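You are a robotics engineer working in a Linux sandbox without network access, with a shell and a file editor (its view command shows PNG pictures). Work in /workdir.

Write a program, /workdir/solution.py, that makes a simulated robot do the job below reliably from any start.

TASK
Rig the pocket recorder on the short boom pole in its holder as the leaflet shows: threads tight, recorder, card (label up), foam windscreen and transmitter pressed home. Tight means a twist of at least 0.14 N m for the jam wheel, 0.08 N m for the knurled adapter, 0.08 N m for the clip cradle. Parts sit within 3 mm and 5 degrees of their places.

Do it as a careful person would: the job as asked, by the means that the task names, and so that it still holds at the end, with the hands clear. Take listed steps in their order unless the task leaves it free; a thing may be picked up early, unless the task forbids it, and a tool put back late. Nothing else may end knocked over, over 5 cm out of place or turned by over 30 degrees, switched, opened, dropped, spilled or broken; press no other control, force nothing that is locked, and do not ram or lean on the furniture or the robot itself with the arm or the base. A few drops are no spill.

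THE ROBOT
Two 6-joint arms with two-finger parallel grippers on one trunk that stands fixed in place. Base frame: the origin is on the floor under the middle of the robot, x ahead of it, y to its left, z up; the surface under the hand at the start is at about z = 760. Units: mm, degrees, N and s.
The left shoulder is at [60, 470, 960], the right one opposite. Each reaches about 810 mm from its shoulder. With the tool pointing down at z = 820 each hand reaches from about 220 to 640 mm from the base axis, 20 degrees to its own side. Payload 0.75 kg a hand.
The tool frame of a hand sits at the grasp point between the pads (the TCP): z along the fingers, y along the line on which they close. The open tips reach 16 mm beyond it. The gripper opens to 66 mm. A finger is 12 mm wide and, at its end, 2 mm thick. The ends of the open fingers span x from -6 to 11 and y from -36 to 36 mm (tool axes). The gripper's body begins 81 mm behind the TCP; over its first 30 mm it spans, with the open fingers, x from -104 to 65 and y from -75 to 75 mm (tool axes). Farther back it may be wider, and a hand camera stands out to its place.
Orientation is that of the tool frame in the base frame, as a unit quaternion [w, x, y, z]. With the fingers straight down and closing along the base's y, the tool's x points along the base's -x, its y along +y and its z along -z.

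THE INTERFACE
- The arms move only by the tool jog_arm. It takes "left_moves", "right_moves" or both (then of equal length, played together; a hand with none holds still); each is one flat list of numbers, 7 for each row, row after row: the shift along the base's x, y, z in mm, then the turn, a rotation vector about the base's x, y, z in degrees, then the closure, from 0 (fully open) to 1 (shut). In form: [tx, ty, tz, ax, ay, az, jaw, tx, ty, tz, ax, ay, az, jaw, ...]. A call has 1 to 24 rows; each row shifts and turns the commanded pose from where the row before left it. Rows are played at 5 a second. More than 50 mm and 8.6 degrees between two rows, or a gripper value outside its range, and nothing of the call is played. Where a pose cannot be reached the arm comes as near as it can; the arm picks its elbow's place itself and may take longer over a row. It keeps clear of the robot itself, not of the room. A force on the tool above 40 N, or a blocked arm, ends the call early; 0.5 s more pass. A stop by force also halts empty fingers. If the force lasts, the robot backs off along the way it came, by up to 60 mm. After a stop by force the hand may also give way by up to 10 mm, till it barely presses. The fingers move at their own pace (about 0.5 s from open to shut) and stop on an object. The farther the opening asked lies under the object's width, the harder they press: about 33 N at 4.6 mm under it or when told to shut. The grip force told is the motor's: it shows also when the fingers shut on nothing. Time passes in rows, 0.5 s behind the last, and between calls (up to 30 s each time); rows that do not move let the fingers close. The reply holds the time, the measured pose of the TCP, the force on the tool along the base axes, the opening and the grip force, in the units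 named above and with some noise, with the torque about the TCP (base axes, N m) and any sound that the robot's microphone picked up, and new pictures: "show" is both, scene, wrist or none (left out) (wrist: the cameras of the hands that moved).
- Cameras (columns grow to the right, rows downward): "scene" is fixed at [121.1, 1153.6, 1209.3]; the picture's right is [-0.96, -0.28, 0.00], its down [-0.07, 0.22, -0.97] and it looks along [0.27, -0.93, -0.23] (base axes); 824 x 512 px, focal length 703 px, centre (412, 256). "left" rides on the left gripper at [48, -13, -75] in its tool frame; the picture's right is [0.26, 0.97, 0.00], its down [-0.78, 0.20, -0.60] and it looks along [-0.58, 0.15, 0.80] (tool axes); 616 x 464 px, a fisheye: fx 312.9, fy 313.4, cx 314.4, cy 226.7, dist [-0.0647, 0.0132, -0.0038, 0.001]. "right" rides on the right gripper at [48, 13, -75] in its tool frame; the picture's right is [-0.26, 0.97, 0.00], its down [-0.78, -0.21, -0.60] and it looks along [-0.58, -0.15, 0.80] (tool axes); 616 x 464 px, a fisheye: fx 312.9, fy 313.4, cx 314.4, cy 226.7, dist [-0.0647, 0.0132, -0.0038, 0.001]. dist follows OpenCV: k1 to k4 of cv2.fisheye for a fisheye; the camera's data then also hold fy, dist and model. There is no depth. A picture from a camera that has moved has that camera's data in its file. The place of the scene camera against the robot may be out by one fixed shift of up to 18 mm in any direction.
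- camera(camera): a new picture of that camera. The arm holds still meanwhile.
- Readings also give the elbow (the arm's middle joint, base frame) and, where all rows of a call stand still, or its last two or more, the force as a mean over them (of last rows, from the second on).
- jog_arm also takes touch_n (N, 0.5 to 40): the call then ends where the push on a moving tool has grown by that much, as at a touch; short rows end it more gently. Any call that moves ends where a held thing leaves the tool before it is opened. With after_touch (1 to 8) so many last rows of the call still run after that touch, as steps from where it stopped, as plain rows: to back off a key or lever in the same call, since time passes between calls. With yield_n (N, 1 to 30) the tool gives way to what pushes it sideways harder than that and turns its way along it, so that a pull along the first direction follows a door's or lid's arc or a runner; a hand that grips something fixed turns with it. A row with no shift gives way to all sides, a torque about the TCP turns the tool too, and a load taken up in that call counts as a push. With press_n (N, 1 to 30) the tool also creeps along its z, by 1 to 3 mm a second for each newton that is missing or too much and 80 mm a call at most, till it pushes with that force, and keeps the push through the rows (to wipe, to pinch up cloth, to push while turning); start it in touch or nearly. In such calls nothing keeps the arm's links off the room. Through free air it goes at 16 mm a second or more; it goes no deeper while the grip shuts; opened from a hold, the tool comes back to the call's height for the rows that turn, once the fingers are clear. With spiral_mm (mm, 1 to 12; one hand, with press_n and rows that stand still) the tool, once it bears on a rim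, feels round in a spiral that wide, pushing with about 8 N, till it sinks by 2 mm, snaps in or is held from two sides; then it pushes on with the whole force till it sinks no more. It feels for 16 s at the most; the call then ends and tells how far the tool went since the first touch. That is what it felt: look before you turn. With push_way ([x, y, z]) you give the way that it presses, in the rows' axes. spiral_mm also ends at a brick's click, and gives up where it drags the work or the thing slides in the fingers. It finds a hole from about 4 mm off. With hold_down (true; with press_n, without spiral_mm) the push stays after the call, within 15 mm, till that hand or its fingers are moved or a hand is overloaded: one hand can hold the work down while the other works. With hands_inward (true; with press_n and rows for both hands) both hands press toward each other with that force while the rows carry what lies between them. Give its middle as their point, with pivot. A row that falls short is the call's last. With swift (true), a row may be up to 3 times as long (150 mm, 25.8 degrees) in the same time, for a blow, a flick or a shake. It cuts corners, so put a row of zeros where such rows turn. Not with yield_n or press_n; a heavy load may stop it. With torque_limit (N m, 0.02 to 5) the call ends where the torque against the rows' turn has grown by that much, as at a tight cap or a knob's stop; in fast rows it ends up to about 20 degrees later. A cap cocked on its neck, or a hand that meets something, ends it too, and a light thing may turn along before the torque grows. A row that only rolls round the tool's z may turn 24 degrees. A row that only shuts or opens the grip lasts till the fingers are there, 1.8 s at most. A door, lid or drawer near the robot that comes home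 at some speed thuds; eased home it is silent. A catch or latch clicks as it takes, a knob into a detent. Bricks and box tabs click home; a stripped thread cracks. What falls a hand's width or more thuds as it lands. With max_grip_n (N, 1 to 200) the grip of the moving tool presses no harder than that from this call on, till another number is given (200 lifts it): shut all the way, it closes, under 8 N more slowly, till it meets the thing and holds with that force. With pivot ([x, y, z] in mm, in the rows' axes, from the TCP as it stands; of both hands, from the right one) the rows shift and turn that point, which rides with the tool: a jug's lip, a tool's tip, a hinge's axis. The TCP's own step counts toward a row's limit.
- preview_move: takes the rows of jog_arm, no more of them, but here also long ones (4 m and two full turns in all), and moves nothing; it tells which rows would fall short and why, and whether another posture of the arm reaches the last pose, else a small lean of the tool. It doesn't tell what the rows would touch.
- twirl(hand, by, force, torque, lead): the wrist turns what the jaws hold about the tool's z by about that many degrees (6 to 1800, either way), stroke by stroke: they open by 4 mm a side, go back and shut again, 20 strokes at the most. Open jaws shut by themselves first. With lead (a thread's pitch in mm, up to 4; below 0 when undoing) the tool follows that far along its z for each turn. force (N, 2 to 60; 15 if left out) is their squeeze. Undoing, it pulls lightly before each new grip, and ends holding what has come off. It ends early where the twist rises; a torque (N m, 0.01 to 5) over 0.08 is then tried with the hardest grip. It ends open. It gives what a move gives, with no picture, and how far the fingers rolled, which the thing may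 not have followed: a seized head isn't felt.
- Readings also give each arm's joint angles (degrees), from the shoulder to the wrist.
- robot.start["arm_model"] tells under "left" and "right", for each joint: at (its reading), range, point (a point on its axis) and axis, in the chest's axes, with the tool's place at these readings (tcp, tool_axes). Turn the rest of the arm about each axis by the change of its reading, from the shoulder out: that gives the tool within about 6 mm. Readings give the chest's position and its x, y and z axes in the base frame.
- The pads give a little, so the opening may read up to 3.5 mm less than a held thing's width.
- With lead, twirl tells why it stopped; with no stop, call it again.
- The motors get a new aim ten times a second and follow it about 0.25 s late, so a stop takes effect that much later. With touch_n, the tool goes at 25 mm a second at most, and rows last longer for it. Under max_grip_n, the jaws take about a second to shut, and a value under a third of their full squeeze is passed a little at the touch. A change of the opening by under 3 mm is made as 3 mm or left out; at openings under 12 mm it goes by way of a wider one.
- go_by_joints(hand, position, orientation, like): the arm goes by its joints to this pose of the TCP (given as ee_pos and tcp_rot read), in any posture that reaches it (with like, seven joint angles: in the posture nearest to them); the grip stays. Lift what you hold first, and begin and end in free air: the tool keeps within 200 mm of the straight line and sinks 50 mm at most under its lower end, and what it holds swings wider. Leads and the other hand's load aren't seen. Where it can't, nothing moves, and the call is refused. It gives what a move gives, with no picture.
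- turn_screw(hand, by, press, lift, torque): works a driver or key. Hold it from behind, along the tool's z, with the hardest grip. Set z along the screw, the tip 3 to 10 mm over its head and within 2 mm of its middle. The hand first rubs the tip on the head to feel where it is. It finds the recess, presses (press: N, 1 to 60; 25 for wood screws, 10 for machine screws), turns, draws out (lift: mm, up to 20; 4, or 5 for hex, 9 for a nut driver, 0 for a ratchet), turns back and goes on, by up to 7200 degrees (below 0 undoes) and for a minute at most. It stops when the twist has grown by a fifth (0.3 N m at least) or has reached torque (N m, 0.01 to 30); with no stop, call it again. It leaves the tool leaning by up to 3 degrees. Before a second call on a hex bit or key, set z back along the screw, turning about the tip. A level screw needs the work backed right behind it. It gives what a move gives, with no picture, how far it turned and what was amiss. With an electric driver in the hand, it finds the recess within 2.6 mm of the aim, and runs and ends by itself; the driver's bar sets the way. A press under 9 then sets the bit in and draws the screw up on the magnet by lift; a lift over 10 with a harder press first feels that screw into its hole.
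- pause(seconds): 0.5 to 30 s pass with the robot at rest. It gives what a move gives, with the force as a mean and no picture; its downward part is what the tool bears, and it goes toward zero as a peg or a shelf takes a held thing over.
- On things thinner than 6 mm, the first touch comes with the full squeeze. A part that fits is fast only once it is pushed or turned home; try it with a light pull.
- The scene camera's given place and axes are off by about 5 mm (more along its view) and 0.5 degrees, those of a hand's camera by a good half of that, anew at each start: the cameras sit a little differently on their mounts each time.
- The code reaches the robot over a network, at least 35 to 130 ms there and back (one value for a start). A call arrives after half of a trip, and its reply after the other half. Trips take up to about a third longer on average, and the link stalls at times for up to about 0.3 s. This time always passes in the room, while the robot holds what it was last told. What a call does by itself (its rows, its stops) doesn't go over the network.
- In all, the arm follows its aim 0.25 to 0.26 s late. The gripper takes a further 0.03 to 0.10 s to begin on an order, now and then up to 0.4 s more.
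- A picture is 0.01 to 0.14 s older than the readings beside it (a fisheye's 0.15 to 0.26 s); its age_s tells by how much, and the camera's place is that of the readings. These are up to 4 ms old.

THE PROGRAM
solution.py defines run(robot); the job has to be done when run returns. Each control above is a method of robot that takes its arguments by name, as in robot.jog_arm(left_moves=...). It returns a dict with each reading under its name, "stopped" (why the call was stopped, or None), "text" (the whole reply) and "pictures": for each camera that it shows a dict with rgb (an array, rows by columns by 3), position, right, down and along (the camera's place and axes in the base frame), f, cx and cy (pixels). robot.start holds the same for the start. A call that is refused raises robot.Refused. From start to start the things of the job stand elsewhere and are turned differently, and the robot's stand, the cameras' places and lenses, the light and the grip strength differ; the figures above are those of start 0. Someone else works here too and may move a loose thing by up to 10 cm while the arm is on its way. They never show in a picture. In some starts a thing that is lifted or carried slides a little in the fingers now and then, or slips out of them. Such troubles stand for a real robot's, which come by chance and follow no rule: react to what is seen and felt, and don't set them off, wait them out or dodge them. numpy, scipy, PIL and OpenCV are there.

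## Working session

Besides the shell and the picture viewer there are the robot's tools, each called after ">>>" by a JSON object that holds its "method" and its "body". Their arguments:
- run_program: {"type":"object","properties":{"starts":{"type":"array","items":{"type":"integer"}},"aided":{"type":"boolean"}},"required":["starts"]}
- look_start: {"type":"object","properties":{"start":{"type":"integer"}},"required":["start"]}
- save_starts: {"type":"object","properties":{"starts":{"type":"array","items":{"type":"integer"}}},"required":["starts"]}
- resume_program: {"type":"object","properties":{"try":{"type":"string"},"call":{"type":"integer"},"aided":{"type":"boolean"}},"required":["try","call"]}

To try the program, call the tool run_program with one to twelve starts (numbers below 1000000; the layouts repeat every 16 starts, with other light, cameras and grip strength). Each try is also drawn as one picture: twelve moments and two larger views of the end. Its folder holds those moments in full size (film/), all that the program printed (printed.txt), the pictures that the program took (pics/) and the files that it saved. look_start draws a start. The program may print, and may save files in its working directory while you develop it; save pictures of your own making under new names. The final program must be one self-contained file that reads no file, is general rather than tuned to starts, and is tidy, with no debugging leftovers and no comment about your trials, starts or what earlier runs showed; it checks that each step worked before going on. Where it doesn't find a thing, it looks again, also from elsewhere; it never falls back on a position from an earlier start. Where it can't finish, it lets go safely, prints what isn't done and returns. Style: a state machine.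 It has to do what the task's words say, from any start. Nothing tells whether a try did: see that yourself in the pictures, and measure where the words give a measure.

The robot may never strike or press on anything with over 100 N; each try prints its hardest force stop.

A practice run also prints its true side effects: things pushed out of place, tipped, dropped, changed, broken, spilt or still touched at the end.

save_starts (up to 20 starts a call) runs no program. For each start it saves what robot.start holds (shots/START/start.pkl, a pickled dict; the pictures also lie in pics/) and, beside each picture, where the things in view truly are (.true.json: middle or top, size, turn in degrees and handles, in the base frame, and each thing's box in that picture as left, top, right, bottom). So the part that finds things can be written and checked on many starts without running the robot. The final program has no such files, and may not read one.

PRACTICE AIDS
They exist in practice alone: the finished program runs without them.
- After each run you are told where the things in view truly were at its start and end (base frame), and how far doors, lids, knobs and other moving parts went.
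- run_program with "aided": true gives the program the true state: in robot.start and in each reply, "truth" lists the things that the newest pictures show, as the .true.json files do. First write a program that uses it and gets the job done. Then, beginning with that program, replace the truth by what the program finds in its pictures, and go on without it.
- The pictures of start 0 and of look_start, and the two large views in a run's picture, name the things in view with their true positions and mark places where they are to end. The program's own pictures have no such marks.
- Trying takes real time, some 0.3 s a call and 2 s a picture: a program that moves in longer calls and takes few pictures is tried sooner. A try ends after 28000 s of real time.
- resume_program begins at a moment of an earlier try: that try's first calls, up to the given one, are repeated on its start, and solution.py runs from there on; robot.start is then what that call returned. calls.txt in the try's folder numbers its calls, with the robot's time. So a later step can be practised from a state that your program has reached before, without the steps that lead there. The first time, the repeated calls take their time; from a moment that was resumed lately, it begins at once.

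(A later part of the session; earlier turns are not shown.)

View /workdir/pics/a.png

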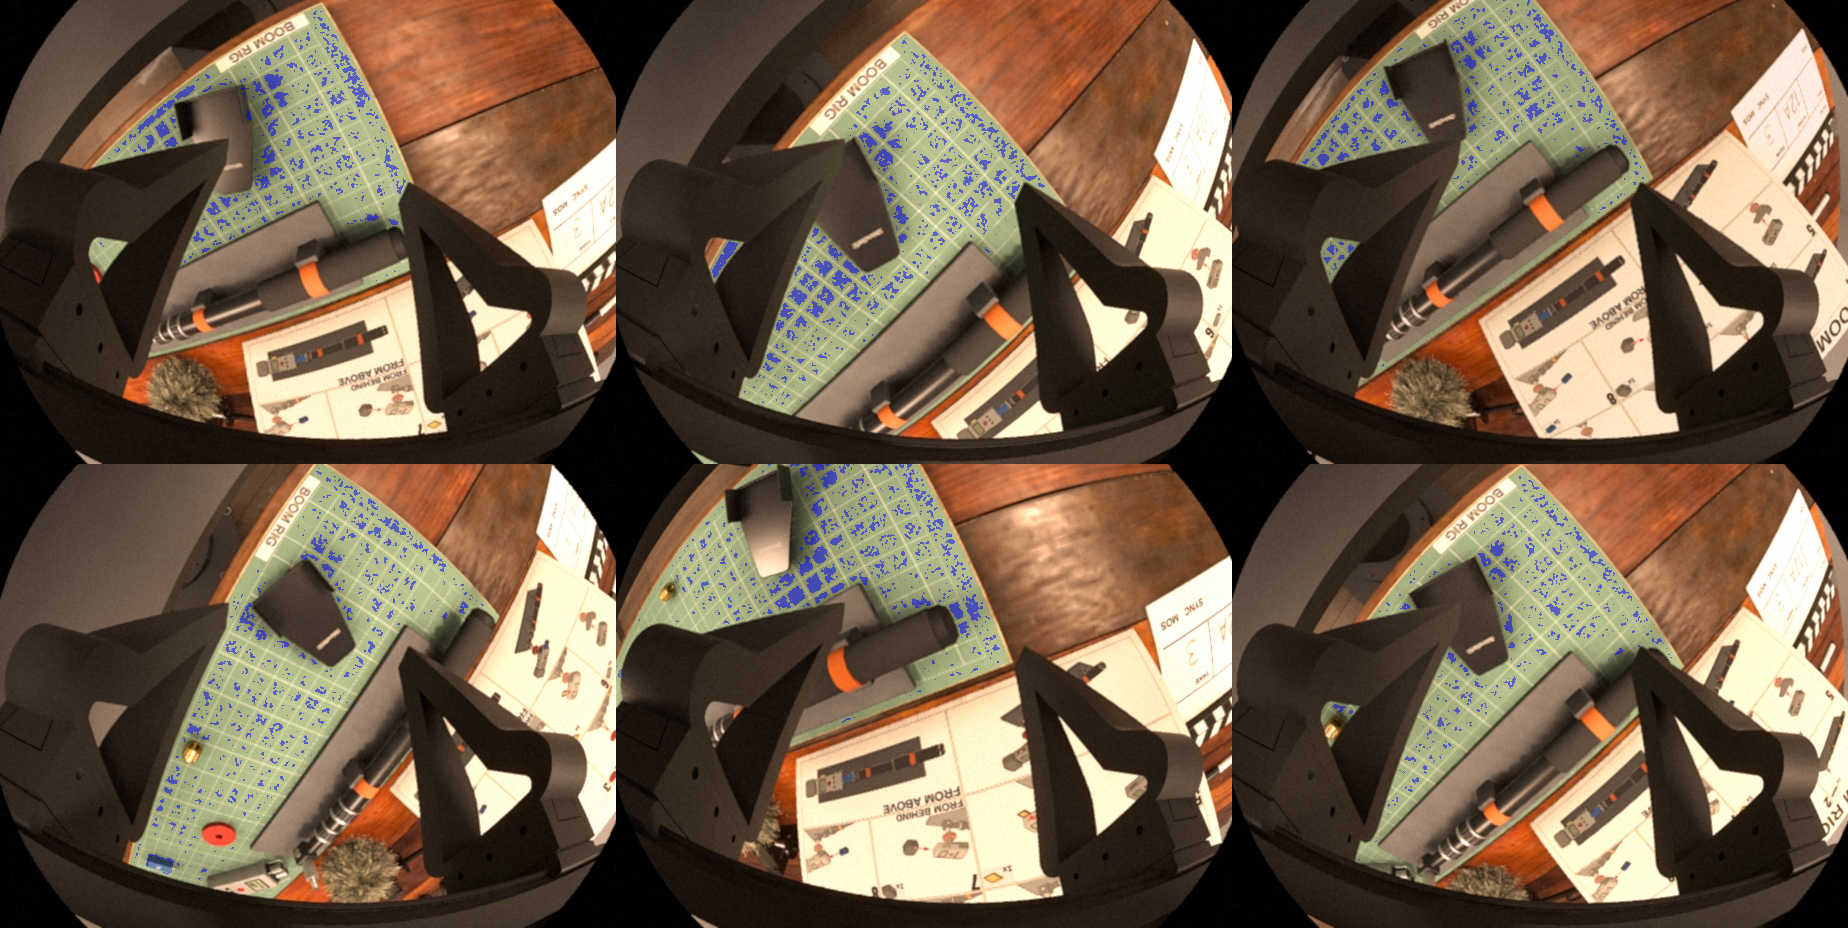

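```bash
cd /workdir; ls; wc -l src/*; cat src/20_board.py
```

```text
dev
pics
runs
shots
solution.py
src
start0
   183 src/10_geometry.py
   235 src/20_board.py
    99 src/30_calibration.py
   146 src/40_shapes.py
   171 src/45_fitting.py
   292 src/48_finding.py
    72 src/50_room.py
   254 src/55_hand.py
   293 src/60_bench.py
   392 src/70_handling.py
   304 src/80_rigging.py
   288 src/85_pressing.py
    52 src/90_machine.py
  2781 total
# ----------------------------------------------------------------------------------------------------------------------
# Pictures, and the board as a measuring target
# ----------------------------------------------------------------------------------------------------------------------
BOARD_LEVEL = 771.0
BOARD_GREEN = np.array([140.0, 180.0, 148.0])
BOARD_HALF = np.array([145.0, 400.0])
GRID_PITCH = np.array([19.814, 20.0])
GRID_LINES = [GRID_PITCH[0] * np.arange(-6.5, 7.0),
              GRID_PITCH[1] * np.arange(-19.0, 20.0) + np.resize([0.16, -0.31, 0.0, 0.31, -0.16], 39)]


class Picture:
    """A picture with its lens; `frame` is the camera's pose over the board once that is known."""

    def __init__(self, data):
        self.rgb = np.asarray(data["rgb"])
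        self.soft = cv2.GaussianBlur(self.rgb.astype(np.float32), (0, 0), 0.8) + 2.0
        self.focal = np.array([data["f"], data.get("fy", data["f"])], float)
        self.centre = np.array([data["cx"], data["cy"]], float)
        self.dist = np.array(data["dist"], float) if "dist" in data else None
        self.frame = np.eye(4)
        self.located = False
        self.hidden = np.zeros(self.rgb.shape[:2], np.uint8)

    def bulge(self, angle):
        square = angle * angle
        return 1 + square * (self.dist[0] + square * (self.dist[1] + square * (self.dist[2] + square * self.dist[3])))

    def pixels_of_local(self, points):
        if self.dist is None:
            return points[..., :2] / np.maximum(points[..., 2:], 1.0) * self.focal + self.centre
        radius = norm(points[..., :2]) + 1e-9
        angle = np.minimum(np.arctan2(radius, points[..., 2]), 1.6)
        return points[..., :2] * (angle * self.bulge(angle) / radius)[..., None] * self.focal + self.centre

    def pixels(self, points):
        return self.pixels_of_local((np.asarray(points, float) - self.frame[:3, 3]) @ self.frame[:3, :3])

    def local_rays(self, pixels):
        offset = (np.asarray(pixels, float) - self.centre) / self.focal
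        if self.dist is None:
            return unit(np.concatenate([offset, np.ones_like(offset[..., :1])], axis=-1))
        radius = norm(offset) + 1e-9
        angle = radius
        for _ in range(6):
            angle = radius / self.bulge(angle)
        return np.concatenate([offset * (np.sin(angle) / radius)[..., None], np.cos(angle)[..., None]], axis=-1)

    def rays(self, pixels):
        return self.local_rays(pixels) @ self.frame[:3, :3].T

    def sample(self, image, pixels, how=cv2.INTER_LINEAR):
        pixels = np.asarray(pixels, np.float32)
        rows = pixels.reshape(pixels.shape[0], -1, 2)
        out = cv2.remap(image, rows[..., 0], rows[..., 1], how, borderMode=cv2.BORDER_REPLICATE)
        return out.reshape(pixels.shape[:-1] + image.shape[2:])

    def shows(self, pixels):
        """Which pixels lie well inside the picture and are not covered by the fingers."""
        height, width = self.hidden.shape
        inside = (pixels.min(axis=-1) > 2) & (pixels[..., 0] < width - 3) & (pixels[..., 1] < height - 3)
        inside &= norm(pixels - self.centre) < 1.0 * self.focal[0]
        return inside & (self.sample(self.hidden, pixels, cv2.INTER_NEAREST) == 0)


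def is_green(colour):
    red, green, blue = np.moveaxis(colour, -1, 0)
    return (green > 1.06 * red) & (green > 1.06 * blue) & (green > 55) & (blue > 0.45 * green)


def is_wood(colour):
    red, green, blue = np.moveaxis(colour, -1, 0)
    return (red > 1.15 * green) & (green > 1.15 * blue) & (red > 45)


def find_board(start):
    """Rough place of the board in the base frame: the rectangle that best covers the green in the first pictures."""
    cell, low = 10.0, np.array([0.0, -1000.0])
    votes = np.zeros((100, 200), np.float32)
    for data in start["pictures"].values():
        picture = Picture(data)
        picture.frame = pose(np.array(data["position"]) - BOARD_LEVEL * EZ,
                             np.column_stack([data["right"], data["down"], data["along"]]))
        spots = np.stack(np.meshgrid(*(np.arange(n) + 0.5 for n in votes.shape), indexing="ij"), axis=-1) * cell + low
        local = apply(inverse(picture.frame), np.c_[spots.reshape(-1, 2), np.zeros(votes.size)])
        pixels = picture.pixels_of_local(local)
        colour = picture.sample(picture.soft, pixels)
        good = picture.shows(pixels) & (local[:, 2] > 0) & (picture.frame[2, 3] > 0.3 * norm(local))
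        votes += (good * (1.0 * is_green(colour) - 1.0 * is_wood(colour))).reshape(votes.shape)
    size = (2 * BOARD_HALF / cell).astype(int) | 1
    score = cv2.boxFilter(votes, -1, (int(size[1]), int(size[0])), normalize=False, borderType=cv2.BORDER_CONSTANT)
    best = np.argwhere(score >= score.max() - 2.0).mean(axis=0)
    return np.r_[(best + 0.5) * cell + low, BOARD_LEVEL]


def grid_points(picture):
    """Sub-pixel points on the bright lines of the green board, with the lines' directions."""
    board = cv2.morphologyEx(is_green(picture.soft).astype(np.uint8), cv2.MORPH_CLOSE, np.ones((7, 7), np.uint8))
    board = cv2.erode(board & (picture.hidden == 0), np.ones((9, 9), np.uint8))
    light = np.log(cv2.GaussianBlur(picture.soft.mean(axis=2), (0, 0), 1.0) + 6.0)
    dy, dx = np.gradient(light)
    dxy, dxx = np.gradient(dx)
    dyy = np.gradient(dy, axis=0)
    spread = np.hypot((dxx - dyy) / 2, dxy)
    across, along = (dxx + dyy) / 2 - spread, (dxx + dyy) / 2 + spread
    rows, columns = np.nonzero((board > 0) & (across < -0.005) & (np.abs(along) < -0.35 * across))
    at = (rows, columns)
    angle = 0.5 * np.arctan2(2 * dxy[at], dxx[at] - dyy[at])
    normal = np.stack([-np.sin(angle), np.cos(angle)], axis=1)
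    offset = -normal * ((dx[at] * normal[:, 0] + dy[at] * normal[:, 1]) / across[at])[:, None]
    keep = np.abs(offset).max(axis=1) <= 0.55
    points, ways = (np.stack([columns, rows], axis=1) + offset)[keep], np.exp(1j * angle[keep])
    if len(points) < 50:
        return points[:0], points[:0]
    near = cKDTree(points).query(points, 24)[1]
    offsets = (points[near] - points[:, None]) @ np.array([1.0, 1j])
    same = ((np.abs((offsets / ways[:, None]).imag) < 1.0 + 0.15 * np.abs(offsets)) & (np.abs(offsets) < 12.0)
            & (np.abs((ways[near] / ways[:, None]).real) > 0.9))
    offsets -= (same * offsets).sum(axis=1, keepdims=True) / same.sum(axis=1, keepdims=True)
    angle, keep = 0.5 * np.angle((same * offsets ** 2).sum(axis=1)), same.sum(axis=1) >= 5
    return points[keep], np.stack([np.cos(angle), np.sin(angle)], axis=1)[keep]


class GridFit:
    """The pose of a camera from the grid in its picture, starting from a rough guess."""

    def __init__(self, picture, guess):
        self.picture, self.guess = picture, guess
        self.points, directions = grid_points(picture)
        self.rays = picture.local_rays(self.points)
        self.planes = unit(np.cross(self.rays, picture.local_rays(self.points + 0.5 * directions)))
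        self.frame = guess.copy()
        self.axis = np.zeros(len(self.points), int)
        self.usable = np.zeros(len(self.points), bool)
        self.information = np.zeros((6, 6))
        self.support = 0

    def orient(self, rough):
        """Turn the camera until the lines run along the board's axes."""
        rotation = self.frame[:3, :3]
        for scale in (0.15, 0.1, 0.07, 0.05, 0.04, 0.03, 0.03) if rough else (0.05,):
            planes = self.planes @ rotation.T
            along = (np.abs(planes[:, 1]) < np.abs(planes[:, 0])).astype(int)
            error = planes[np.arange(len(planes)), along]
            self.axis, self.usable = 1 - along, np.abs(error) < 0.15
            if rough:
                slope = np.cross(planes, np.eye(3)[along])
                weighted = slope / (1 + (error[:, None] / scale) ** 2) ** 2
                step = np.linalg.solve(weighted.T @ slope + 0.5 * np.eye(3), -weighted.T @ error)
                rotation = cv2.Rodrigues(step)[0] @ rotation
        self.frame = pose(self.frame[:3, 3], rotation)

    def place(self, span):
        """Height from the size of the cells; position from their phase, in the cell nearest to the guess."""
        rays = self.rays @ self.frame[:3, :3].T
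        steep = self.usable & (rays[:, 2] < -0.4)
        heights = self.frame[2, 3] + np.arange(-span, span, 0.25)
        waves = [np.exp(2j * np.pi * np.outer(heights, (rays[:, a] / -rays[:, 2])[steep & (self.axis == a)][::3])
                        / GRID_PITCH[a]).sum(axis=1) for a in (0, 1)]
        best = np.argmax(np.abs(waves[0]) + np.abs(waves[1]))
        self.frame[2, 3] = heights[best]
        for a in (0, 1):
            position = GRID_LINES[a][7] - np.angle(waves[a][best]) / (2 * np.pi) * GRID_PITCH[a]
            self.frame[a, 3] = position + GRID_PITCH[a] * round((self.frame[a, 3] - position) / GRID_PITCH[a])

    def choose_cell(self, cells):
        """Shift by whole cells until the green ends where the board does."""
        rows, columns = np.mgrid[4:self.picture.rgb.shape[0]:4, 4:self.picture.rgb.shape[1]:4]
        pixels = np.stack([columns.ravel(), rows.ravel()], axis=1).astype(float)
        rays = self.picture.local_rays(pixels) @ self.frame[:3, :3].T
        keep = self.picture.shows(pixels) & (rays[:, 2] < -0.35)
        colour = self.picture.soft[rows.ravel(), columns.ravel()][keep]
        spots = (self.frame[:3, 3] - rays * (self.frame[2, 3] / rays[:, 2:]))[keep, :2]
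        green, wood = spots[is_green(colour)], spots[is_wood(colour)]
        scores = []
        shifts = [np.array([i, j]) * GRID_PITCH for i in range(-cells, cells + 1) for j in range(-cells, cells + 1)]
        for shift in shifts:
            beyond = (np.abs(green + shift) > BOARD_HALF + 3).any(axis=1).sum()
            within = (np.abs(wood + shift) < BOARD_HALF - 3).all(axis=1).sum()
            scores.append(beyond + within)
        order = np.argsort(scores)
        self.frame[:2, 3] += shifts[order[0]]
        return scores[order[1]] - scores[order[0]]

    def polish(self, scales, trust):
        """Least squares on the distance of each point to its line; `trust` holds the guess's spread in mm and degrees."""
        count = np.arange(len(self.rays))
        prior = np.diag(np.repeat(1.0 / np.array(trust) ** 2, 3))
        for scale in scales:
            position, rotation = self.frame[:3, 3], self.frame[:3, :3]
            rays = self.rays @ rotation.T
            spots = position - rays * (position[2] / np.minimum(rays[:, 2:], -1e-3))
            good = self.usable & (rays[:, 2] < -0.2) & (np.abs(spots[:, :2]) < BOARD_HALF - 11).all(axis=1)
            line = np.zeros(len(rays))
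            for a in (0, 1):
                mine = self.axis == a
                line[mine] = GRID_LINES[a][np.abs(spots[mine, a, None] - GRID_LINES[a]).argmin(axis=1)]
            normal = np.eye(3)[self.axis] * position[2]
            normal[:, 2] = line - position[self.axis]
            length = norm(normal)
            normal /= length[:, None]
            slope = np.zeros((len(rays), 6))
            slope[count, self.axis] = -rays[:, 2] / length
            slope[:, 2] = rays[count, self.axis] / length
            slope[:, 3:] = np.radians(np.cross(rays, normal))
            slope *= self.picture.focal[0]
            error = (normal * rays).sum(axis=1) * self.picture.focal[0]
            weight = 0.3 * good / (1 + (error / scale) ** 2) ** 2
            self.information = (slope * weight[:, None]).T @ slope
            pull = (slope * weight[:, None]).T @ error
            away = np.r_[position - self.guess[:3, 3], turn_of(rotation @ self.guess[:3, :3].T)]
            step = np.linalg.solve(self.information + prior, -pull - prior @ away)
            self.frame = pose(position + step[:3], turn(step[3:]) @ rotation)
            near = good & (np.abs(error) < 0.8)
            counts = [int((near & (self.axis == a)).sum()) for a in (0, 1)]
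            shares = [counts[a] / max(1, (good & (self.axis == a)).sum()) for a in (0, 1)]
            self.support = min(counts) if min(shares) > 0.6 else 0
        return self.support

    def solve(self, cells=0):
        """True if the grid fixed the pose. With `cells`, the guess may be out by so many cells."""
        if len(self.points) < 150:
            return False
        if not cells:
            self.orient(False)
            if self.polish((4, 3, 2, 1.2, 0.8, 0.6, 0.6), (3.0, 1.0)) >= 60:
                return True
            self.frame = self.guess.copy()
        self.orient(True)
        self.place(25.0 if cells else 10.0)
        if cells:
            if self.choose_cell(cells) < 15:
                return False
            self.guess = self.frame.copy()
        return self.polish((3, 2, 1.2, 0.8, 0.6, 0.6), (10.0, 5.0)) >= 150
```

```bash
cd /workdir; cat src/55_hand.py
```

```text
# ----------------------------------------------------------------------------------------------------------------------
# One arm with its gripper and camera
# ----------------------------------------------------------------------------------------------------------------------
OPEN = 66.0


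def sag(q):
    """How far the command must lie from a posture to hold it against gravity."""
    upper, fore, _ = gravity_levers(q)
    none = np.zeros_like(upper)
    return np.stack([none, -0.95 * upper - 0.58 * fore, -0.55 * fore, none, none, none], axis=-1)


def row_between(first, second):
    return np.r_[second[:3, 3] - first[:3, 3], turn_of(second[:3, :3] @ first[:3, :3].T)]


def tolerances(way, across, along, angle):
    """The matrix that scales an error (shift and turn) by what may be missed across a way, along it and in angle."""
    metric = np.eye(6) / angle
    metric[:3, :3] = np.outer(way, way) / along + (np.eye(3) - np.outer(way, way)) / across
    return metric


class Hand:
    """Friction gives each joint a dead band round its command; every move takes that band up ahead of the joint."""
    PLAY = np.array([0.25, 0.65, 0.52, 0.23, 0.12, 0.28])
    STIFFNESS = np.array([1.2, 3.0, 4.5, 1.8, 1.6, 1.0])
    JUMPINESS, MOST_STRAIN = 0.2, 6.6

    def __init__(self, robot, side, board):
        self.robot, self.side = robot, side
        self.kinematics = Kinematics(robot.start["arm_model"][side], robot.start["chest position"])
        self.calibration = Calibration(self.kinematics, side, board)
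        self.sounds = ""
        self.read(robot.start)
        self.aim = self.q + sag(self.q)
        self.jaw = OPEN
        self.squeeze = self.told_squeeze = 200.0
        self.gain = np.ones(3, np.float32)
        self.load, self.width = None, 0.0
        self.seat = self.meant_seat = self.taken_from = np.eye(4)

    def read(self, reply):
        self.angles, self.q = reply[self.side + "_joint angles"], self.kinematics.read(reply, self.side)
        self.gap = reply[self.side + "_finger_gap"]
        self.pinch = reply[self.side + "_finger_force"]
        self.force = np.array(reply[self.side + "_ft_force"])
        self.moment = np.array(reply[self.side + "_moment"])
        self.stopped, self.text = reply.get("stopped"), reply.get("text", "")
        self.sounds += self.text.partition("heard:")[2].partition("\n")[0]

    @property
    def tool(self):
        return self.calibration.tool(self.q)

    @property
    def part(self):
        return self.tool @ self.seat

    @property
    def twist(self):
        """The torque against a clockwise turn about the vertical, with the friction of the last joint."""
        return (self.moment @ self.tool[:3, 2]) / self.tool[2, 2]

    def joints(self, frames):
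        """Readings for tool frames near the present posture, with what the latest picture showed."""
        return self.calibration.joints(inverse(self.calibration.remainder(self.q)) @ frames)

    def send(self, aims, jaw):
        """Play commanded postures, one to a row (more where a row would be too long). True if all were played."""
        steps, last = [], self.aim
        for aim in aims:
            row = row_between(*self.kinematics.forward(np.array([last, aim])))
            count = int(max(norm(row[:3]) / 44.0, norm(row[3:]) / 8.0, np.abs(aim - last).max() / 14.0)) + 1
            steps += [last + (aim - last) * (k + 1) / count for k in range(count)]
            last = aim
        for first in range(0, len(steps), 24):
            part = steps[first:first + 24]
            frames = self.kinematics.forward(np.array([self.aim] + part))
            rows = [np.r_[row_between(a, b), np.clip(1.0 - jaw / OPEN, 0.0, 1.0)] for a, b in zip(frames, frames[1:])]
            order = {self.side + "_moves": np.ravel(rows).tolist()}
            if self.squeeze != self.told_squeeze:
                order["max_grip_n"] = self.squeeze
            try:
                self.read(self.robot.jog_arm(**order))
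            except self.robot.Refused as refusal:
                raise Trouble("a move was refused: %s" % refusal)
            self.aim, self.jaw, self.told_squeeze = part[-1], jaw, self.squeeze
            cut_short = self.stopped or "as far as the arm can" in self.text
            if cut_short:
                self.hold_here()
            if self.load and not self.holds(self.load, self.width):
                raise Lost("the %s slipped out of the fingers" % self.load)
            if cut_short:
                return False
        return True

    def hold_here(self):
        """A call that was cut short leaves the command unknown: set it so that the arm stays where it is."""
        self.aim = self.q + sag(self.q)
        frame = self.kinematics.forward(self.aim)
        x, y, z, w = Rotation.from_matrix(frame[:3, :3]).as_quat().tolist()
        try:
            self.robot.go_by_joints(hand=self.side, position=frame[:3, 3].tolist(), orientation=[w, x, y, z],
                                    like=self.angles)
        except self.robot.Refused:
            self.aim = self.q + 0.5 * sag(self.q)

    def holds(self, name, width):
        """Whether the opening of the shut fingers is that for a part of this width."""
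        return (0.38 * width if name == "foam" else max(0.4, width - 6.0)) < self.gap < width + 3.5

    def strain(self, point, forces):
        """How far the command must run ahead of the joints for a point of the tool to push with these forces."""
        slope = jacobian(lambda q: apply(self.calibration.tool(q), point), self.q)[1]
        return np.degrees(np.asarray(forces, float) @ slope / 1000.0) / self.STIFFNESS

    def strongest(self, point, way):
        """The hardest push along a way at which the arm does not yet count as blocked."""
        return self.MOST_STRAIN / np.abs(self.strain(point, way)).max()

    def follow(self, path, jaw=None, free=True, rest=0, strain=0.0):
        """Pass through postures, one to a row. In `free` air the outcome corrects what is known of the command."""
        jaw = self.jaw if jaw is None else jaw
        path = np.vstack([self.q, path])
        strain = np.broadcast_to(strain, path[1:].shape)
        ways, anchor, way = [], self.q, np.zeros(6)
        for q in path[1:]:
            moving = np.abs(q - anchor) > 0.1
            way, anchor = np.where(moving, np.sign(q - anchor), way), np.where(moving, q, anchor)
            ways.append(way)
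        aims = list(path[1:] + sag(path[1:]) + np.array(ways) * self.PLAY + strain)
        aims = [self.q + sag(self.q) + 0.7 * ways[0] * self.PLAY + strain[0]] + aims + aims[-1:] * rest
        done = self.send(aims, jaw)
        if done and free:
            offset = self.aim - self.q - sag(self.q)
            went = way * (self.q - path[0]) > 0.15
            lash = np.where(went | (np.ptp(path, axis=0) > 2.0), way * self.PLAY, np.clip(offset, -self.PLAY, self.PLAY))
            self.aim = self.aim + 0.7 * (lash - offset)
        return done

    def line(self, goal, step=10.0, angle=4.0):
        """Postures along the straight way of the tool to a frame."""
        start = self.tool
        change = step_to(start, goal)
        count = int(max(norm(change[:3]) / step, norm(change[3:]) / angle)) + 1
        return self.joints(np.array([nudged(start, change * (k + 1) / count) for k in range(count)]))

    def slide(self, goal, step=10.0, **options):
        path = self.line(goal, step)
        if self.kinematics.slack(path).min() < -8.0:
            raise Trouble("out of reach")
        return self.follow(path, **options)

    def miss(self, goal, point):
        return small_steps(self.tool @ pose(point), goal @ pose(point))

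    def steering(self, point, metric, errors):
        """Joint steps that undo errors of a point of the tool. The large joints jerk, so few of them are used."""
        here = self.tool @ pose(point)
        slope = metric @ jacobian(lambda q: small_steps(here, self.calibration.tool(q) @ pose(point)), self.q)[1]
        errors, choices = np.atleast_2d(errors) @ metric, []
        for used in corners((0, 1), (0, 1), (0, 1)):
            part = slope * np.r_[used, 1, 1, 1]
            steps = errors @ part @ np.linalg.inv(part.T @ part + 0.05 * np.eye(6))
            jerks = (norm(part.T[:3]) ** 2).sum() * self.JUMPINESS ** 2 / 2
            choices.append((np.mean(norm(errors - steps @ part.T) ** 2) + jerks, steps))
        return min(choices, key=lambda choice: choice[0])[1]

    def settle(self, goal, point=np.zeros(3), way=EZ, across=0.8, along=1.5, angle=1.5, tries=6):
        """Bring a point of the tool to its place within the tolerances across and along a way."""
        metric = tolerances(way, across, along, angle)
        for _ in range(tries):
            error = self.miss(goal, point)
            if norm(metric @ error) < 1.2:
                return True
            if not self.follow(self.q + self.steering(point, metric, error), rest=1):
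                return False
        return norm(metric @ self.miss(goal, point)) < 2.0

    def plunge(self, goal, point, way, circles=(), force=0.0):
        """Press a point of the tool along a way toward its place, then rub round it in circles of these radii."""
        error = self.miss(goal, point)
        side = unit(np.cross(way, EX if abs(way[0]) < 0.8 else EY))
        rubs = [np.r_[radius * turn(way * angle) @ side, 0, 0, 0] for radius in circles for angle in range(0, 360, 45)]
        errors = np.array([0.5 * error, error] + [error + rub for rub in rubs] + [error] * bool(rubs))
        return self.follow(self.q + self.steering(point, tolerances(way, 0.4, 1.5, 2.0), errors), free=False, rest=1,
                           strain=self.strain(point, force * way))

    def push(self, goal, point, way, force, lead=1.5):
        """Push a point of the tool along the line that leads to its place, with about that force."""
        ahead = self.miss(goal, point)[:3] @ way
        target = self.joints(shifted(goal, (lead - ahead) * way))
        self.follow([target], free=False, rest=2, strain=self.strain(point, force * way))
        return self.miss(goal, point)[:3] @ way

    def relax(self):
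        """Stop pushing on whatever the tool touches."""
        self.follow([self.q], free=False)

    def wait(self, rows=1):
        return self.send([self.aim] * rows, self.jaw)

    def grip(self, jaw, squeeze=200.0):
        """Work the fingers and wait until they stand."""
        self.jaw = jaw
        if jaw < self.gap:
            self.squeeze = squeeze
        for _ in range(4):
            before = self.gap
            self.wait(2)
            pressing = jaw < self.gap and self.pinch > 0.7 * min(squeeze, 22.0)
            if pressing or abs(self.gap - jaw) < 1.5 or abs(self.gap - before) < 0.4:
                break
        self.squeeze = squeeze

    def look(self, cells=0):
        """A picture with the camera's true pose: from the grid where it shows, else from the joints."""
        self.wait(2)
        picture = Picture(self.robot.camera(camera=self.side)["pictures"][self.side])
        picture.frame = self.tool @ self.calibration.mount
        picture.fingers = picture.hidden = paint(picture, finger_pieces(self.gap), self.tool, 14 if cells else 3)
        if self.load:
            picture.hidden = picture.hidden | paint(picture, SHAPES[self.load], self.tool @ self.seat, 8)
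        green = is_green(picture.soft) & (picture.hidden == 0)
        if green.sum() > 8000:
            self.gain = (BOARD_GREEN / np.median(picture.soft[green], axis=0)).astype(np.float32)
        grid = GridFit(picture, picture.frame)
        if grid.solve(cells):
            doubt = 1.0 + 2.0 * (len(self.calibration.sightings) < 6)
            away = small_steps(picture.frame, grid.frame)
            if cells or (norm(away[:3]) < 5.0 * doubt and norm(away[3:]) < 1.5 * doubt):
                self.calibration.add_sighting(self.q, grid.frame, grid.information)
                picture.frame, picture.located = self.tool @ self.calibration.mount, True
                if grid.support > 400:
                    picture.frame = grid.frame
        picture.soft = picture.soft * self.gain
        picture.hidden = picture.fingers
        picture.tool = picture.frame @ inverse(self.calibration.mount)
        return picture

    def find_fingers(self, picture):
        """Learn from the edges of the open fingers how the camera sits on the tool."""
        masked, picture.hidden = picture.hidden, np.zeros_like(picture.hidden)
        camera = inverse(self.calibration.mount)
        fingers = [Piece(apply(camera, piece.points), "dark") for piece in finger_pieces(self.gap)[:2]]
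        fit = Fit([picture], fingers, picture.frame, loose(4.0, 0.5), (24, 16, 10, 6, 4, 3, 2, 2))
        picture.hidden = masked
        if fit.quality > 0.3:
            mount = inverse(fit.frame @ camera) @ picture.frame
            axes = np.kron(np.eye(2), mount[:3, :3])
            self.calibration.add_seat(mount, axes @ np.linalg.inv(fit.spread) @ axes.T)
        return fit
```

```bash
cd /workdir; cat src/60_bench.py src/90_machine.py
```

```text
# ----------------------------------------------------------------------------------------------------------------------
# Moving about over the board, and looking at it
# ----------------------------------------------------------------------------------------------------------------------
SIGHT = unit([-0.25, 0.0, 0.97])


def tool_turns(azimuth, lean, spin):
    """Tool orientations that point down, leaned toward an azimuth; without spin the camera is on the near side."""
    return about(2, azimuth) @ about(1, 180.0 - np.asarray(lean, float)) @ about(2, spin)


def spaced(waypoints, kinematics, step):
    """Postures along straight joint moves, no more than `step` mm apart at the tool."""
    path = []
    for first, second in zip(waypoints, waypoints[1:]):
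        probe = kinematics.forward(first + np.linspace(0, 1, 9)[:, None] * (second - first))
        moves = small_steps(probe[:-1], probe[1:])
        length = 8 * max(norm(moves[:, :3]).max(), 5.6 * norm(moves[:, 3:]).max(), 0.45 * np.abs(second - first).max())
        count = int(length / step) + 1
        path += list(first + np.arange(1, count + 1)[:, None] / count * (second - first))


class Bench:
    """The board with what is known to lie on it, and the two hands. One hand works while the other is parked."""

    def __init__(self, robot):
        self.board = find_board(robot.start)
        self.hands = {side: Hand(robot, side, self.board) for side in ("right", "left")}
        self.parts, self.upset, self.searches = {}, set(), dict.fromkeys(WIDTHS, 0)
        self.fixtures = boxes_at(np.eye(4), [((-150, 150), (-450, 450), (0, 40)), ((20, 150), (-80, 420), (0, 105))])
        self.random = np.random.default_rng(0)
        self.out, self.fur_side = {"right", "left"}, BOARD_HALF[0] - 3.0

    def boxes(self, *without):
        boxes = surroundings(self.board) + fur_box(self.fur_side) + self.fixtures
        for name, frame in self.parts.items():
            if name not in without:
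                boxes = boxes + boxes_at(frame, BOUNDS[name])
        return boxes

    def balls(self, hand, jaw=None):
        balls = hand_balls(max(hand.gap, jaw or 0.0))
        return np.vstack([balls, load_balls(hand.load, hand.seat)]) if hand.load else balls

    def route(self, hand, goal, jaw=None):
        """Waypoints to a posture: straight if there is room, else the shortest detour overhead that is found."""
        calibration, balls, boxes = hand.calibration, self.balls(hand, jaw), FLOORS + self.boxes()
        ends = calibration.modelled(np.array([hand.q, goal]), calibration.terms)
        tight = room_for(ends, balls, boxes)

        def spare(waypoints):
            frames = calibration.modelled(spaced(waypoints, hand.kinematics, 12.0), calibration.terms)
            away = norm(frames[:, None, :3, 3] - ends[:, :3, 3])
            return (room_for(frames, balls, boxes) - np.minimum(28.0, (0.8 * tight - 1.0 + 0.2 * away).min(axis=1))).min()

        def lifted(index, height):
            shift = height * np.r_[self.random.normal((-0.3, 0.0), 0.35), 1.0]
            q = calibration.joints(shifted(ends[index], shift))
            return np.clip(q, *(hand.kinematics.limits + (5.0, -5.0)).T)

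        options = [[hand.q, goal]]
        for height in np.repeat((25.0, 50.0, 80.0, 120.0, 170.0, 140.0, 200.0, 240.0), 4):
            first, second = lifted(0, height), lifted(1, height)
            options += [[hand.q, first, goal], [hand.q, second, goal], [hand.q, first, second, goal]]
        best = (-1e3, None)
        for waypoints in options:
            if len(waypoints) > 2 and (np.ptp(np.array(waypoints)[:, 3::2], axis=0)
                                       > np.abs(goal - hand.q)[3::2] + 90.0).any():
                continue
            if len(waypoints) == 2 or hand.kinematics.slack(np.array(waypoints[1:-1])).min() > -5.0:
                best = max(best, (spare(waypoints), waypoints), key=lambda option: option[0])
                if best[0] >= 0.0:
                    break
        if best[0] < -8.0:
            raise Trouble("no free way")
        return best[1]

    def make_way(self, hand):
        for side in self.out - {hand.side}:
            self.park(self.hands[side])
        self.out = {hand.side}

    def travel(self, hand, goal, jaw=None):
        """Go to a posture through free air, with the other hand out of the way."""
        self.make_way(hand)
        self.go(hand, goal, jaw)

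    def go(self, hand, goal, jaw=None):
        path = spaced(self.route(hand, goal, jaw), hand.kinematics, 40.0)
        before = np.vstack([hand.q, path])[-2]
        if not hand.follow(np.vstack([path[:-1], before + np.array([[0.6], [0.9], [1.0]]) * (goal - before)]), jaw):
            raise Trouble("the %s arm was stopped: %s" % (hand.side, hand.stopped))

    def park(self, hand):
        outward = 1.0 if hand.side == "left" else -1.0
        self.go(hand, hand.kinematics.backward(pose((330.0, 560.0 * outward, 1030.0), tool_turns(0.0, 0.0, 0.0))))

    def viewpoint(self, hand, target, distance, elevation=60.0, unlike=(), toward=None, without=()):
        """A posture that shows a point between the fingers, seen from about that elevation or along `toward`."""
        count = 1500
        turns = tool_turns(self.random.uniform(-180, 180, count), 85.0 * np.sqrt(self.random.uniform(0, 1, count)),
                           self.random.uniform(-180, 180, count))
        sights = turns @ SIGHT
        eyes = target - distance * sights
        frames = pose(eyes - turns @ hand.calibration.mount[:3, 3], turns)
        q = hand.calibration.joints(frames)
        if toward is None:
            cost = np.abs(np.degrees(np.arcsin(-sights[:, 2])) - elevation)
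        else:
            cost = np.degrees(np.arccos(np.clip(sights @ unit(toward), -1.0, 1.0)))
        cost = cost + 0.08 * np.abs(q - hand.q).max(axis=1) + 0.04 * np.abs(q[:, 3::2]).max(axis=1)
        for eye in unlike:
            cost += 1.3 * np.maximum(0.0, 40.0 - np.degrees(np.arccos(np.clip(sights @ unit(target - eye), -1.0, 1.0))))
        good = np.flatnonzero((hand.kinematics.slack(q) > 4.0) & (q[:, 4] > 20.0))
        good = good[room_for(frames[good], self.balls(hand), FLOORS + self.boxes()) > 22.0]
        if not len(good):
            return None, 1e3
        lines = target - sights[good, None] * np.linspace(15.0, distance, 20)[:, None]
        cost[good] += 60.0 * (clearance(lines, 0.0, self.boxes(*without)) < 2.0)
        best = good[np.argmin(cost[good])]
        return q[best], cost[best]

    def view(self, target, distance, hand=None, cells=0, **wishes):
        """A picture of a point, by the given hand or else by the one that is better placed."""
        for _ in range(3):
            choices = []
            for other in [hand] if hand else self.hands.values():
                q, cost = self.viewpoint(other, np.asarray(target, float), distance, **wishes)
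                choices.append((cost + 15.0 * (other.side not in self.out), other, q))
            _, chosen, q = min(choices, key=lambda choice: choice[0])
            if q is None:
                distance *= 1.2
                continue
            try:
                self.travel(chosen, q)
                return chosen.look(cells)
            except Lost:
                raise
            except Trouble as trouble:
                print("on the way to a view: %s" % trouble)
        raise Trouble("no place to look from")

    def anchor(self, hand):
        """Tie an arm to the board with a picture of the board's corner on its side."""
        end = 1.0 if hand.side == "left" else -1.0
        for x, y, distance in ((-60, 340, 270), (-90, 360, 240), (0, 330, 300), (-100, 300, 270), (40, 360, 250)):
            picture = self.view((x, y * end, 0.0), distance, hand, cells=4, elevation=80.0)
            if picture.located:
                hand.find_fingers(picture)
                return picture
        raise Trouble("the board's grid was not recognised")

    def survey(self):
        """Pictures of the whole board from both hands."""
        pictures = []
        for side, end in (("left", 1.0), ("right", -1.0)):
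            hand = self.hands[side]
            if not hand.calibration.sightings:
                pictures.append(self.anchor(hand))
            middle = np.clip(-self.board[1], -100.0, 100.0)
            for x, share in ((30, 0.0), (-50, 0.25), (0, 0.5), (-50, 0.75), (10, 1.0)):
                y = 370.0 * end + share * (middle - 370.0 * end)
                pictures.append(self.view((x, y, 0.0), 260.0, hand, elevation=68.0,
                                          unlike=[picture.frame[:3, 3] for picture in pictures[-1:]]))
                if pictures[-1].located and len(hand.calibration.seats) < 4:
                    hand.find_fingers(pictures[-1])
        return [picture for picture in pictures if picture.located]

    def covers(self, *without):
        return [(SHAPES[name], frame) for name, frame in self.parts.items() if name not in without]

    def take_stock(self):
        """Find the holder, the parts and the wooden blocks."""
        pictures = self.survey()
        self.board = np.mean([hand.calibration.terms[:3] for hand in self.hands.values()], axis=0)
        holder = find_holder(pictures)
        note('holder', holder.frame[:3, 3], round(holder.quality, 2), len(pictures))
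        if holder.quality < 0.2:
            raise Trouble("the pole's holder was not found")
        self.parts = {"holder": holder.frame, "stud": flat(*holder.frame[:2, 3], 0.0, 0.0)}
        for name in ("wheel", "transmitter", "cradle", "recorder", "foam", "adapter", "card"):
            fit = search(name, pictures, self.covers(), Evidence(pictures, main_colour(name), self.covers()), EVERYWHERE)
            note('stock', name, fit and (fit.frame[:3, 3], round(fit.merit, 2)))
            if fit and fit.merit > 0.3:
                self.parts[name] = fit.frame
        self.fixtures = find_blocks(pictures, self.covers())

    def views(self, target, distance, count=2, earlier=(), **wishes):
        """Pictures of a point from different sides."""
        pictures = list(earlier)
        for _ in range(count):
            pictures.append(self.view(target, distance, unlike=[picture.frame[:3, 3] for picture in pictures], **wishes))
        return pictures

    def refit(self, name, pictures, shift=3.0, yaw=6.0, least=0.35):
        """Correct the place of a part from new pictures. False if it is not there."""
        guess = self.parts[name]
        fit = Fit(pictures, SHAPES[name], guess, lying_spread(guess, shift, yaw), (14, 10, 7, 5, 3, 2, 2), self.covers(name))
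        note('refit', name, step_to(guess, fit.frame), round(fit.quality, 2), round(fit.seen, 2), off_truth(self, name, fit.frame))
        if fit.quality < least or fit.seen < 0.7 * least:
            return False
        self.parts[name] = squared_up(name, fit.frame)
        return True

    def spot_part(self, name, pictures, region, least):
        """Search pictures for a part, and take note of its place if it is there. One that fell may lie on the holder."""
        fallen, covers = name in self.upset, self.covers(name)
        pole = [(SHAPES["holder"][1:], self.parts["holder"])] * (name in ("cradle", "recorder", "foam"))
        on_holder = (blackness if name == "cradle" else main_colour(name), pole + self.covers(name, "holder"))
        best = None
        for likeness, masks in [(main_colour(name), covers)] + [on_holder] * fallen:
            if best is None or best.merit < BELIEVED[name] + 0.15:
                fit = search(name, pictures, covers, Evidence(pictures, likeness, masks), region, fallen)
                note('find', name, region.sum(), fit and (fit.frame[:3, 3], fit.frame[2, :3], round(float(fit.merit), 2), off_truth(self, name, fit.frame)))
                if fit and fit.merit > (best.merit if best else least):
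                    best = fit
        if best:
            self.parts[name] = squared_up(name, best.frame)
        return best is not None

    def spot_on_rig(self, name):
        """A part that fell over the rig may have come to rest on top of it."""
        rig = [other for other, frame in self.parts.items() if other == "stud" or frame[2, 3] > STUD_SHOULDER - 10.0]
        top = max(apply(self.parts[other], solid_points(other))[:, 2].max() for other in rig)
        spot = np.r_[self.parts["stud"][:2, 3], top - 4.0]
        pictures = self.views(spot + 10.0 * EZ, 200.0, 3, elevation=45.0, without=rig)
        alike = [cover for cover in self.covers() if cover[0][0].tint == SHAPES[name][0].tint]
        evidence = Evidence(pictures, main_colour(name), alike)
        fit = search(name, pictures, self.covers(), evidence, norm(MAP - spot[:2]) < 80.0, True, spot[2])
        note('on rig', name, fit and (fit.frame[:3, 3], fit.frame[2, :3], round(float(fit.merit), 2), off_truth(self, name, fit.frame)))
        if fit and fit.merit > BELIEVED[name] and apply(fit.frame, middle_of(name))[2] > STUD_SHOULDER:
            self.parts[name] = squared_up(name, right_way_round(name, pictures, fit.frame, self.covers()))
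        return name in self.parts

    def find(self, name):
        """Look for a loose part: where it was last, round that place, on the rig, and all over the board."""
        unsearched, least = EVERYWHERE.copy(), max(0.28, BELIEVED[name] - 0.06 * self.searches[name])
        near_rig = name not in self.parts or norm(self.parts[name][:2, 3] - self.parts["stud"][:2, 3]) < 120.0
        for attempt in range(5):
            if name in self.parts:
                spot = apply(self.parts[name], middle_of(name))
                distance = 210.0 if name == "recorder" else 175.0
                pictures = self.views(spot, distance, 2 + (name in self.upset), without=(name,))
                if spot[2] > STUD_SHOULDER and self.refit(name, pictures):
                    return
                away = norm(MAP - spot[:2])
                if self.spot_part(name, pictures, away < 35.0, least):
                    self.parts[name] = right_way_round(name, pictures, self.parts[name], self.covers(name))
                    points = apply(self.parts[name], solid_points(name))
                    if clearance(points, 0.0, fur_box(self.fur_side)) < 25.0:
                        self.fur_side = points[:, 0].max() + 25.0
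                    return self.find_front(name)
                if attempt > 0 and name in self.upset:
                    unsearched &= away > 20.0
                self.upset.update([name] * (attempt > 0))
                pictures = self.views(spot * (1, 1, 0), 290.0, 3, pictures, elevation=70.0, without=(name,))
                if self.spot_part(name, pictures, unsearched & (away < 200.0), 0.8 * least):
                    continue
                del self.parts[name]
            if near_rig and name in self.upset and self.spot_on_rig(name):
                continue
            near_rig = False
            self.upset.add(name)
            self.spot_part(name, self.survey(), unsearched, 0.7 * least)
        self.searches[name] += 1
        raise Trouble("the %s was not found" % name)

    def find_front(self, name):
        """The outlines do not tell where the foam's mouth and the labels are: look for them on both sides.
        If only one side can be seen well, and is blank, the other is the front."""
        if name not in FRONTS or (name == "card" and self.parts[name][2, 2] < 0.9) or (
                name == "transmitter" and name not in self.upset):
            return
        spot, facing = FRONTS[name]
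        sides, eyes, blank = [self.parts[name], flipped(name, self.parts[name], np.cross(facing, EX))], [[], []], [0.0, 0.0]
        for side in (0, 1, 0, 1):
            frame = sides[side]
            middle, outward = apply(frame, spot), frame[:3, :3] @ facing
            if outward[2] < -0.7:
                continue
            picture = self.view(middle, 150.0, toward=-outward - 0.8 * EZ, without=(name,), unlike=eyes[side])
            eyes[side].append(picture.frame[:3, 3])
            fit = Fit([picture], SHAPES[name][:1], frame, lying_spread(frame, 1.5, 3.0), covers=self.covers(name))
            squarely = unit(picture.frame[:3, 3] - middle) @ outward
            note('squarely', round(squarely, 2))
            if squarely > 0.3 and shows_front(name, picture, fit.frame):
                self.parts[name] = frame
                return
            blank[side] = max(blank[side], squarely)
        if min(blank) > min(0.5, max(blank) - 0.15):
            raise Trouble("the front of the %s was not seen" % name)
        self.parts[name] = sides[np.argmin(blank)]
# ----------------------------------------------------------------------------------------------------------------------
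# The state machine
# ----------------------------------------------------------------------------------------------------------------------
# State: (action, its arguments, the next state, the state to go back to if the part is not where it was put).
STATES = {
    "find the parts": (Rigger.take_stock, (), "start the wheel", None),
    "start the wheel": (Rigger.start_thread, ("wheel",), "tighten the wheel", None),
    "tighten the wheel": (Rigger.run_down, ("wheel",), "start the adapter", "start the wheel"),
    "start the adapter": (Rigger.start_thread, ("adapter",), "tighten the adapter", None),
    "tighten the adapter": (Rigger.run_down, ("adapter",), "start the cradle", "start the adapter"),
    "start the cradle": (Rigger.start_thread, ("cradle",), "tighten the cradle", None),
    "tighten the cradle": (Rigger.tighten_cradle, (), "set in the recorder", "start the cradle"),
    "set in the recorder": (Rigger.insert, ("recorder",), "press the recorder home", None),
    "press the recorder home": (Rigger.press_home, ("recorder",), "set in the card", "set in the recorder"),
    "set in the card": (Rigger.insert, ("card",), "press the card home", "set in the recorder"),
    "press the card home": (Rigger.press_home, ("card",), "set on the foam", "set in the card"),
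    "set on the foam": (Rigger.insert, ("foam",), "press the foam home", "set in the recorder"),
    "press the foam home": (Rigger.press_home, ("foam",), "set in the transmitter", "set on the foam"),
    "set in the transmitter": (Rigger.insert, ("transmitter",), "press the transmitter home", "set in the recorder"),
    "press the transmitter home": (Rigger.press_home, ("transmitter",), "leave the rig tight", "set in the transmitter"),
    "leave the rig tight": (Rigger.keep_tight, (True,), None, "set in the recorder"),
}
TRIES = 10


def work(rigger, state):
    """Go through the states; a state that fails is tried again. Gives the state that could not be done, if any."""
    failures = dict.fromkeys(STATES, 0)
    while state:
        action, arguments, following, earlier = STATES[state]
        enter_state(rigger, state)
        try:
            action(rigger, *arguments)
            state = following
        except (Trouble, ArithmeticError, LookupError, ValueError, cv2.error) as trouble:
            print("%s: %s" % (state, trouble))
            note('TROUBLE', CALLS[0], state, trouble, '' if isinstance(trouble, Trouble) else 'Error ' + traceback.format_exc())
            failures[state] += 1
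            rigger.upset.update(arguments)
            rigger.let_go(keep=failures[state] % 2 == 1 and failures[state] < TRIES and not isinstance(trouble, Slid))
            if failures[state] == TRIES:
                return state
            if isinstance(trouble, Lost) and earlier:
                state = earlier
    return None


def run(robot):
    rigger = Rigger(robot)
    stuck = work(rigger, "find the parts")
    rigger.clear_hands()
    print("Not done: " + ", ".join(list(STATES)[list(STATES).index(stuck):]) if stuck else "The recorder is rigged.")
```

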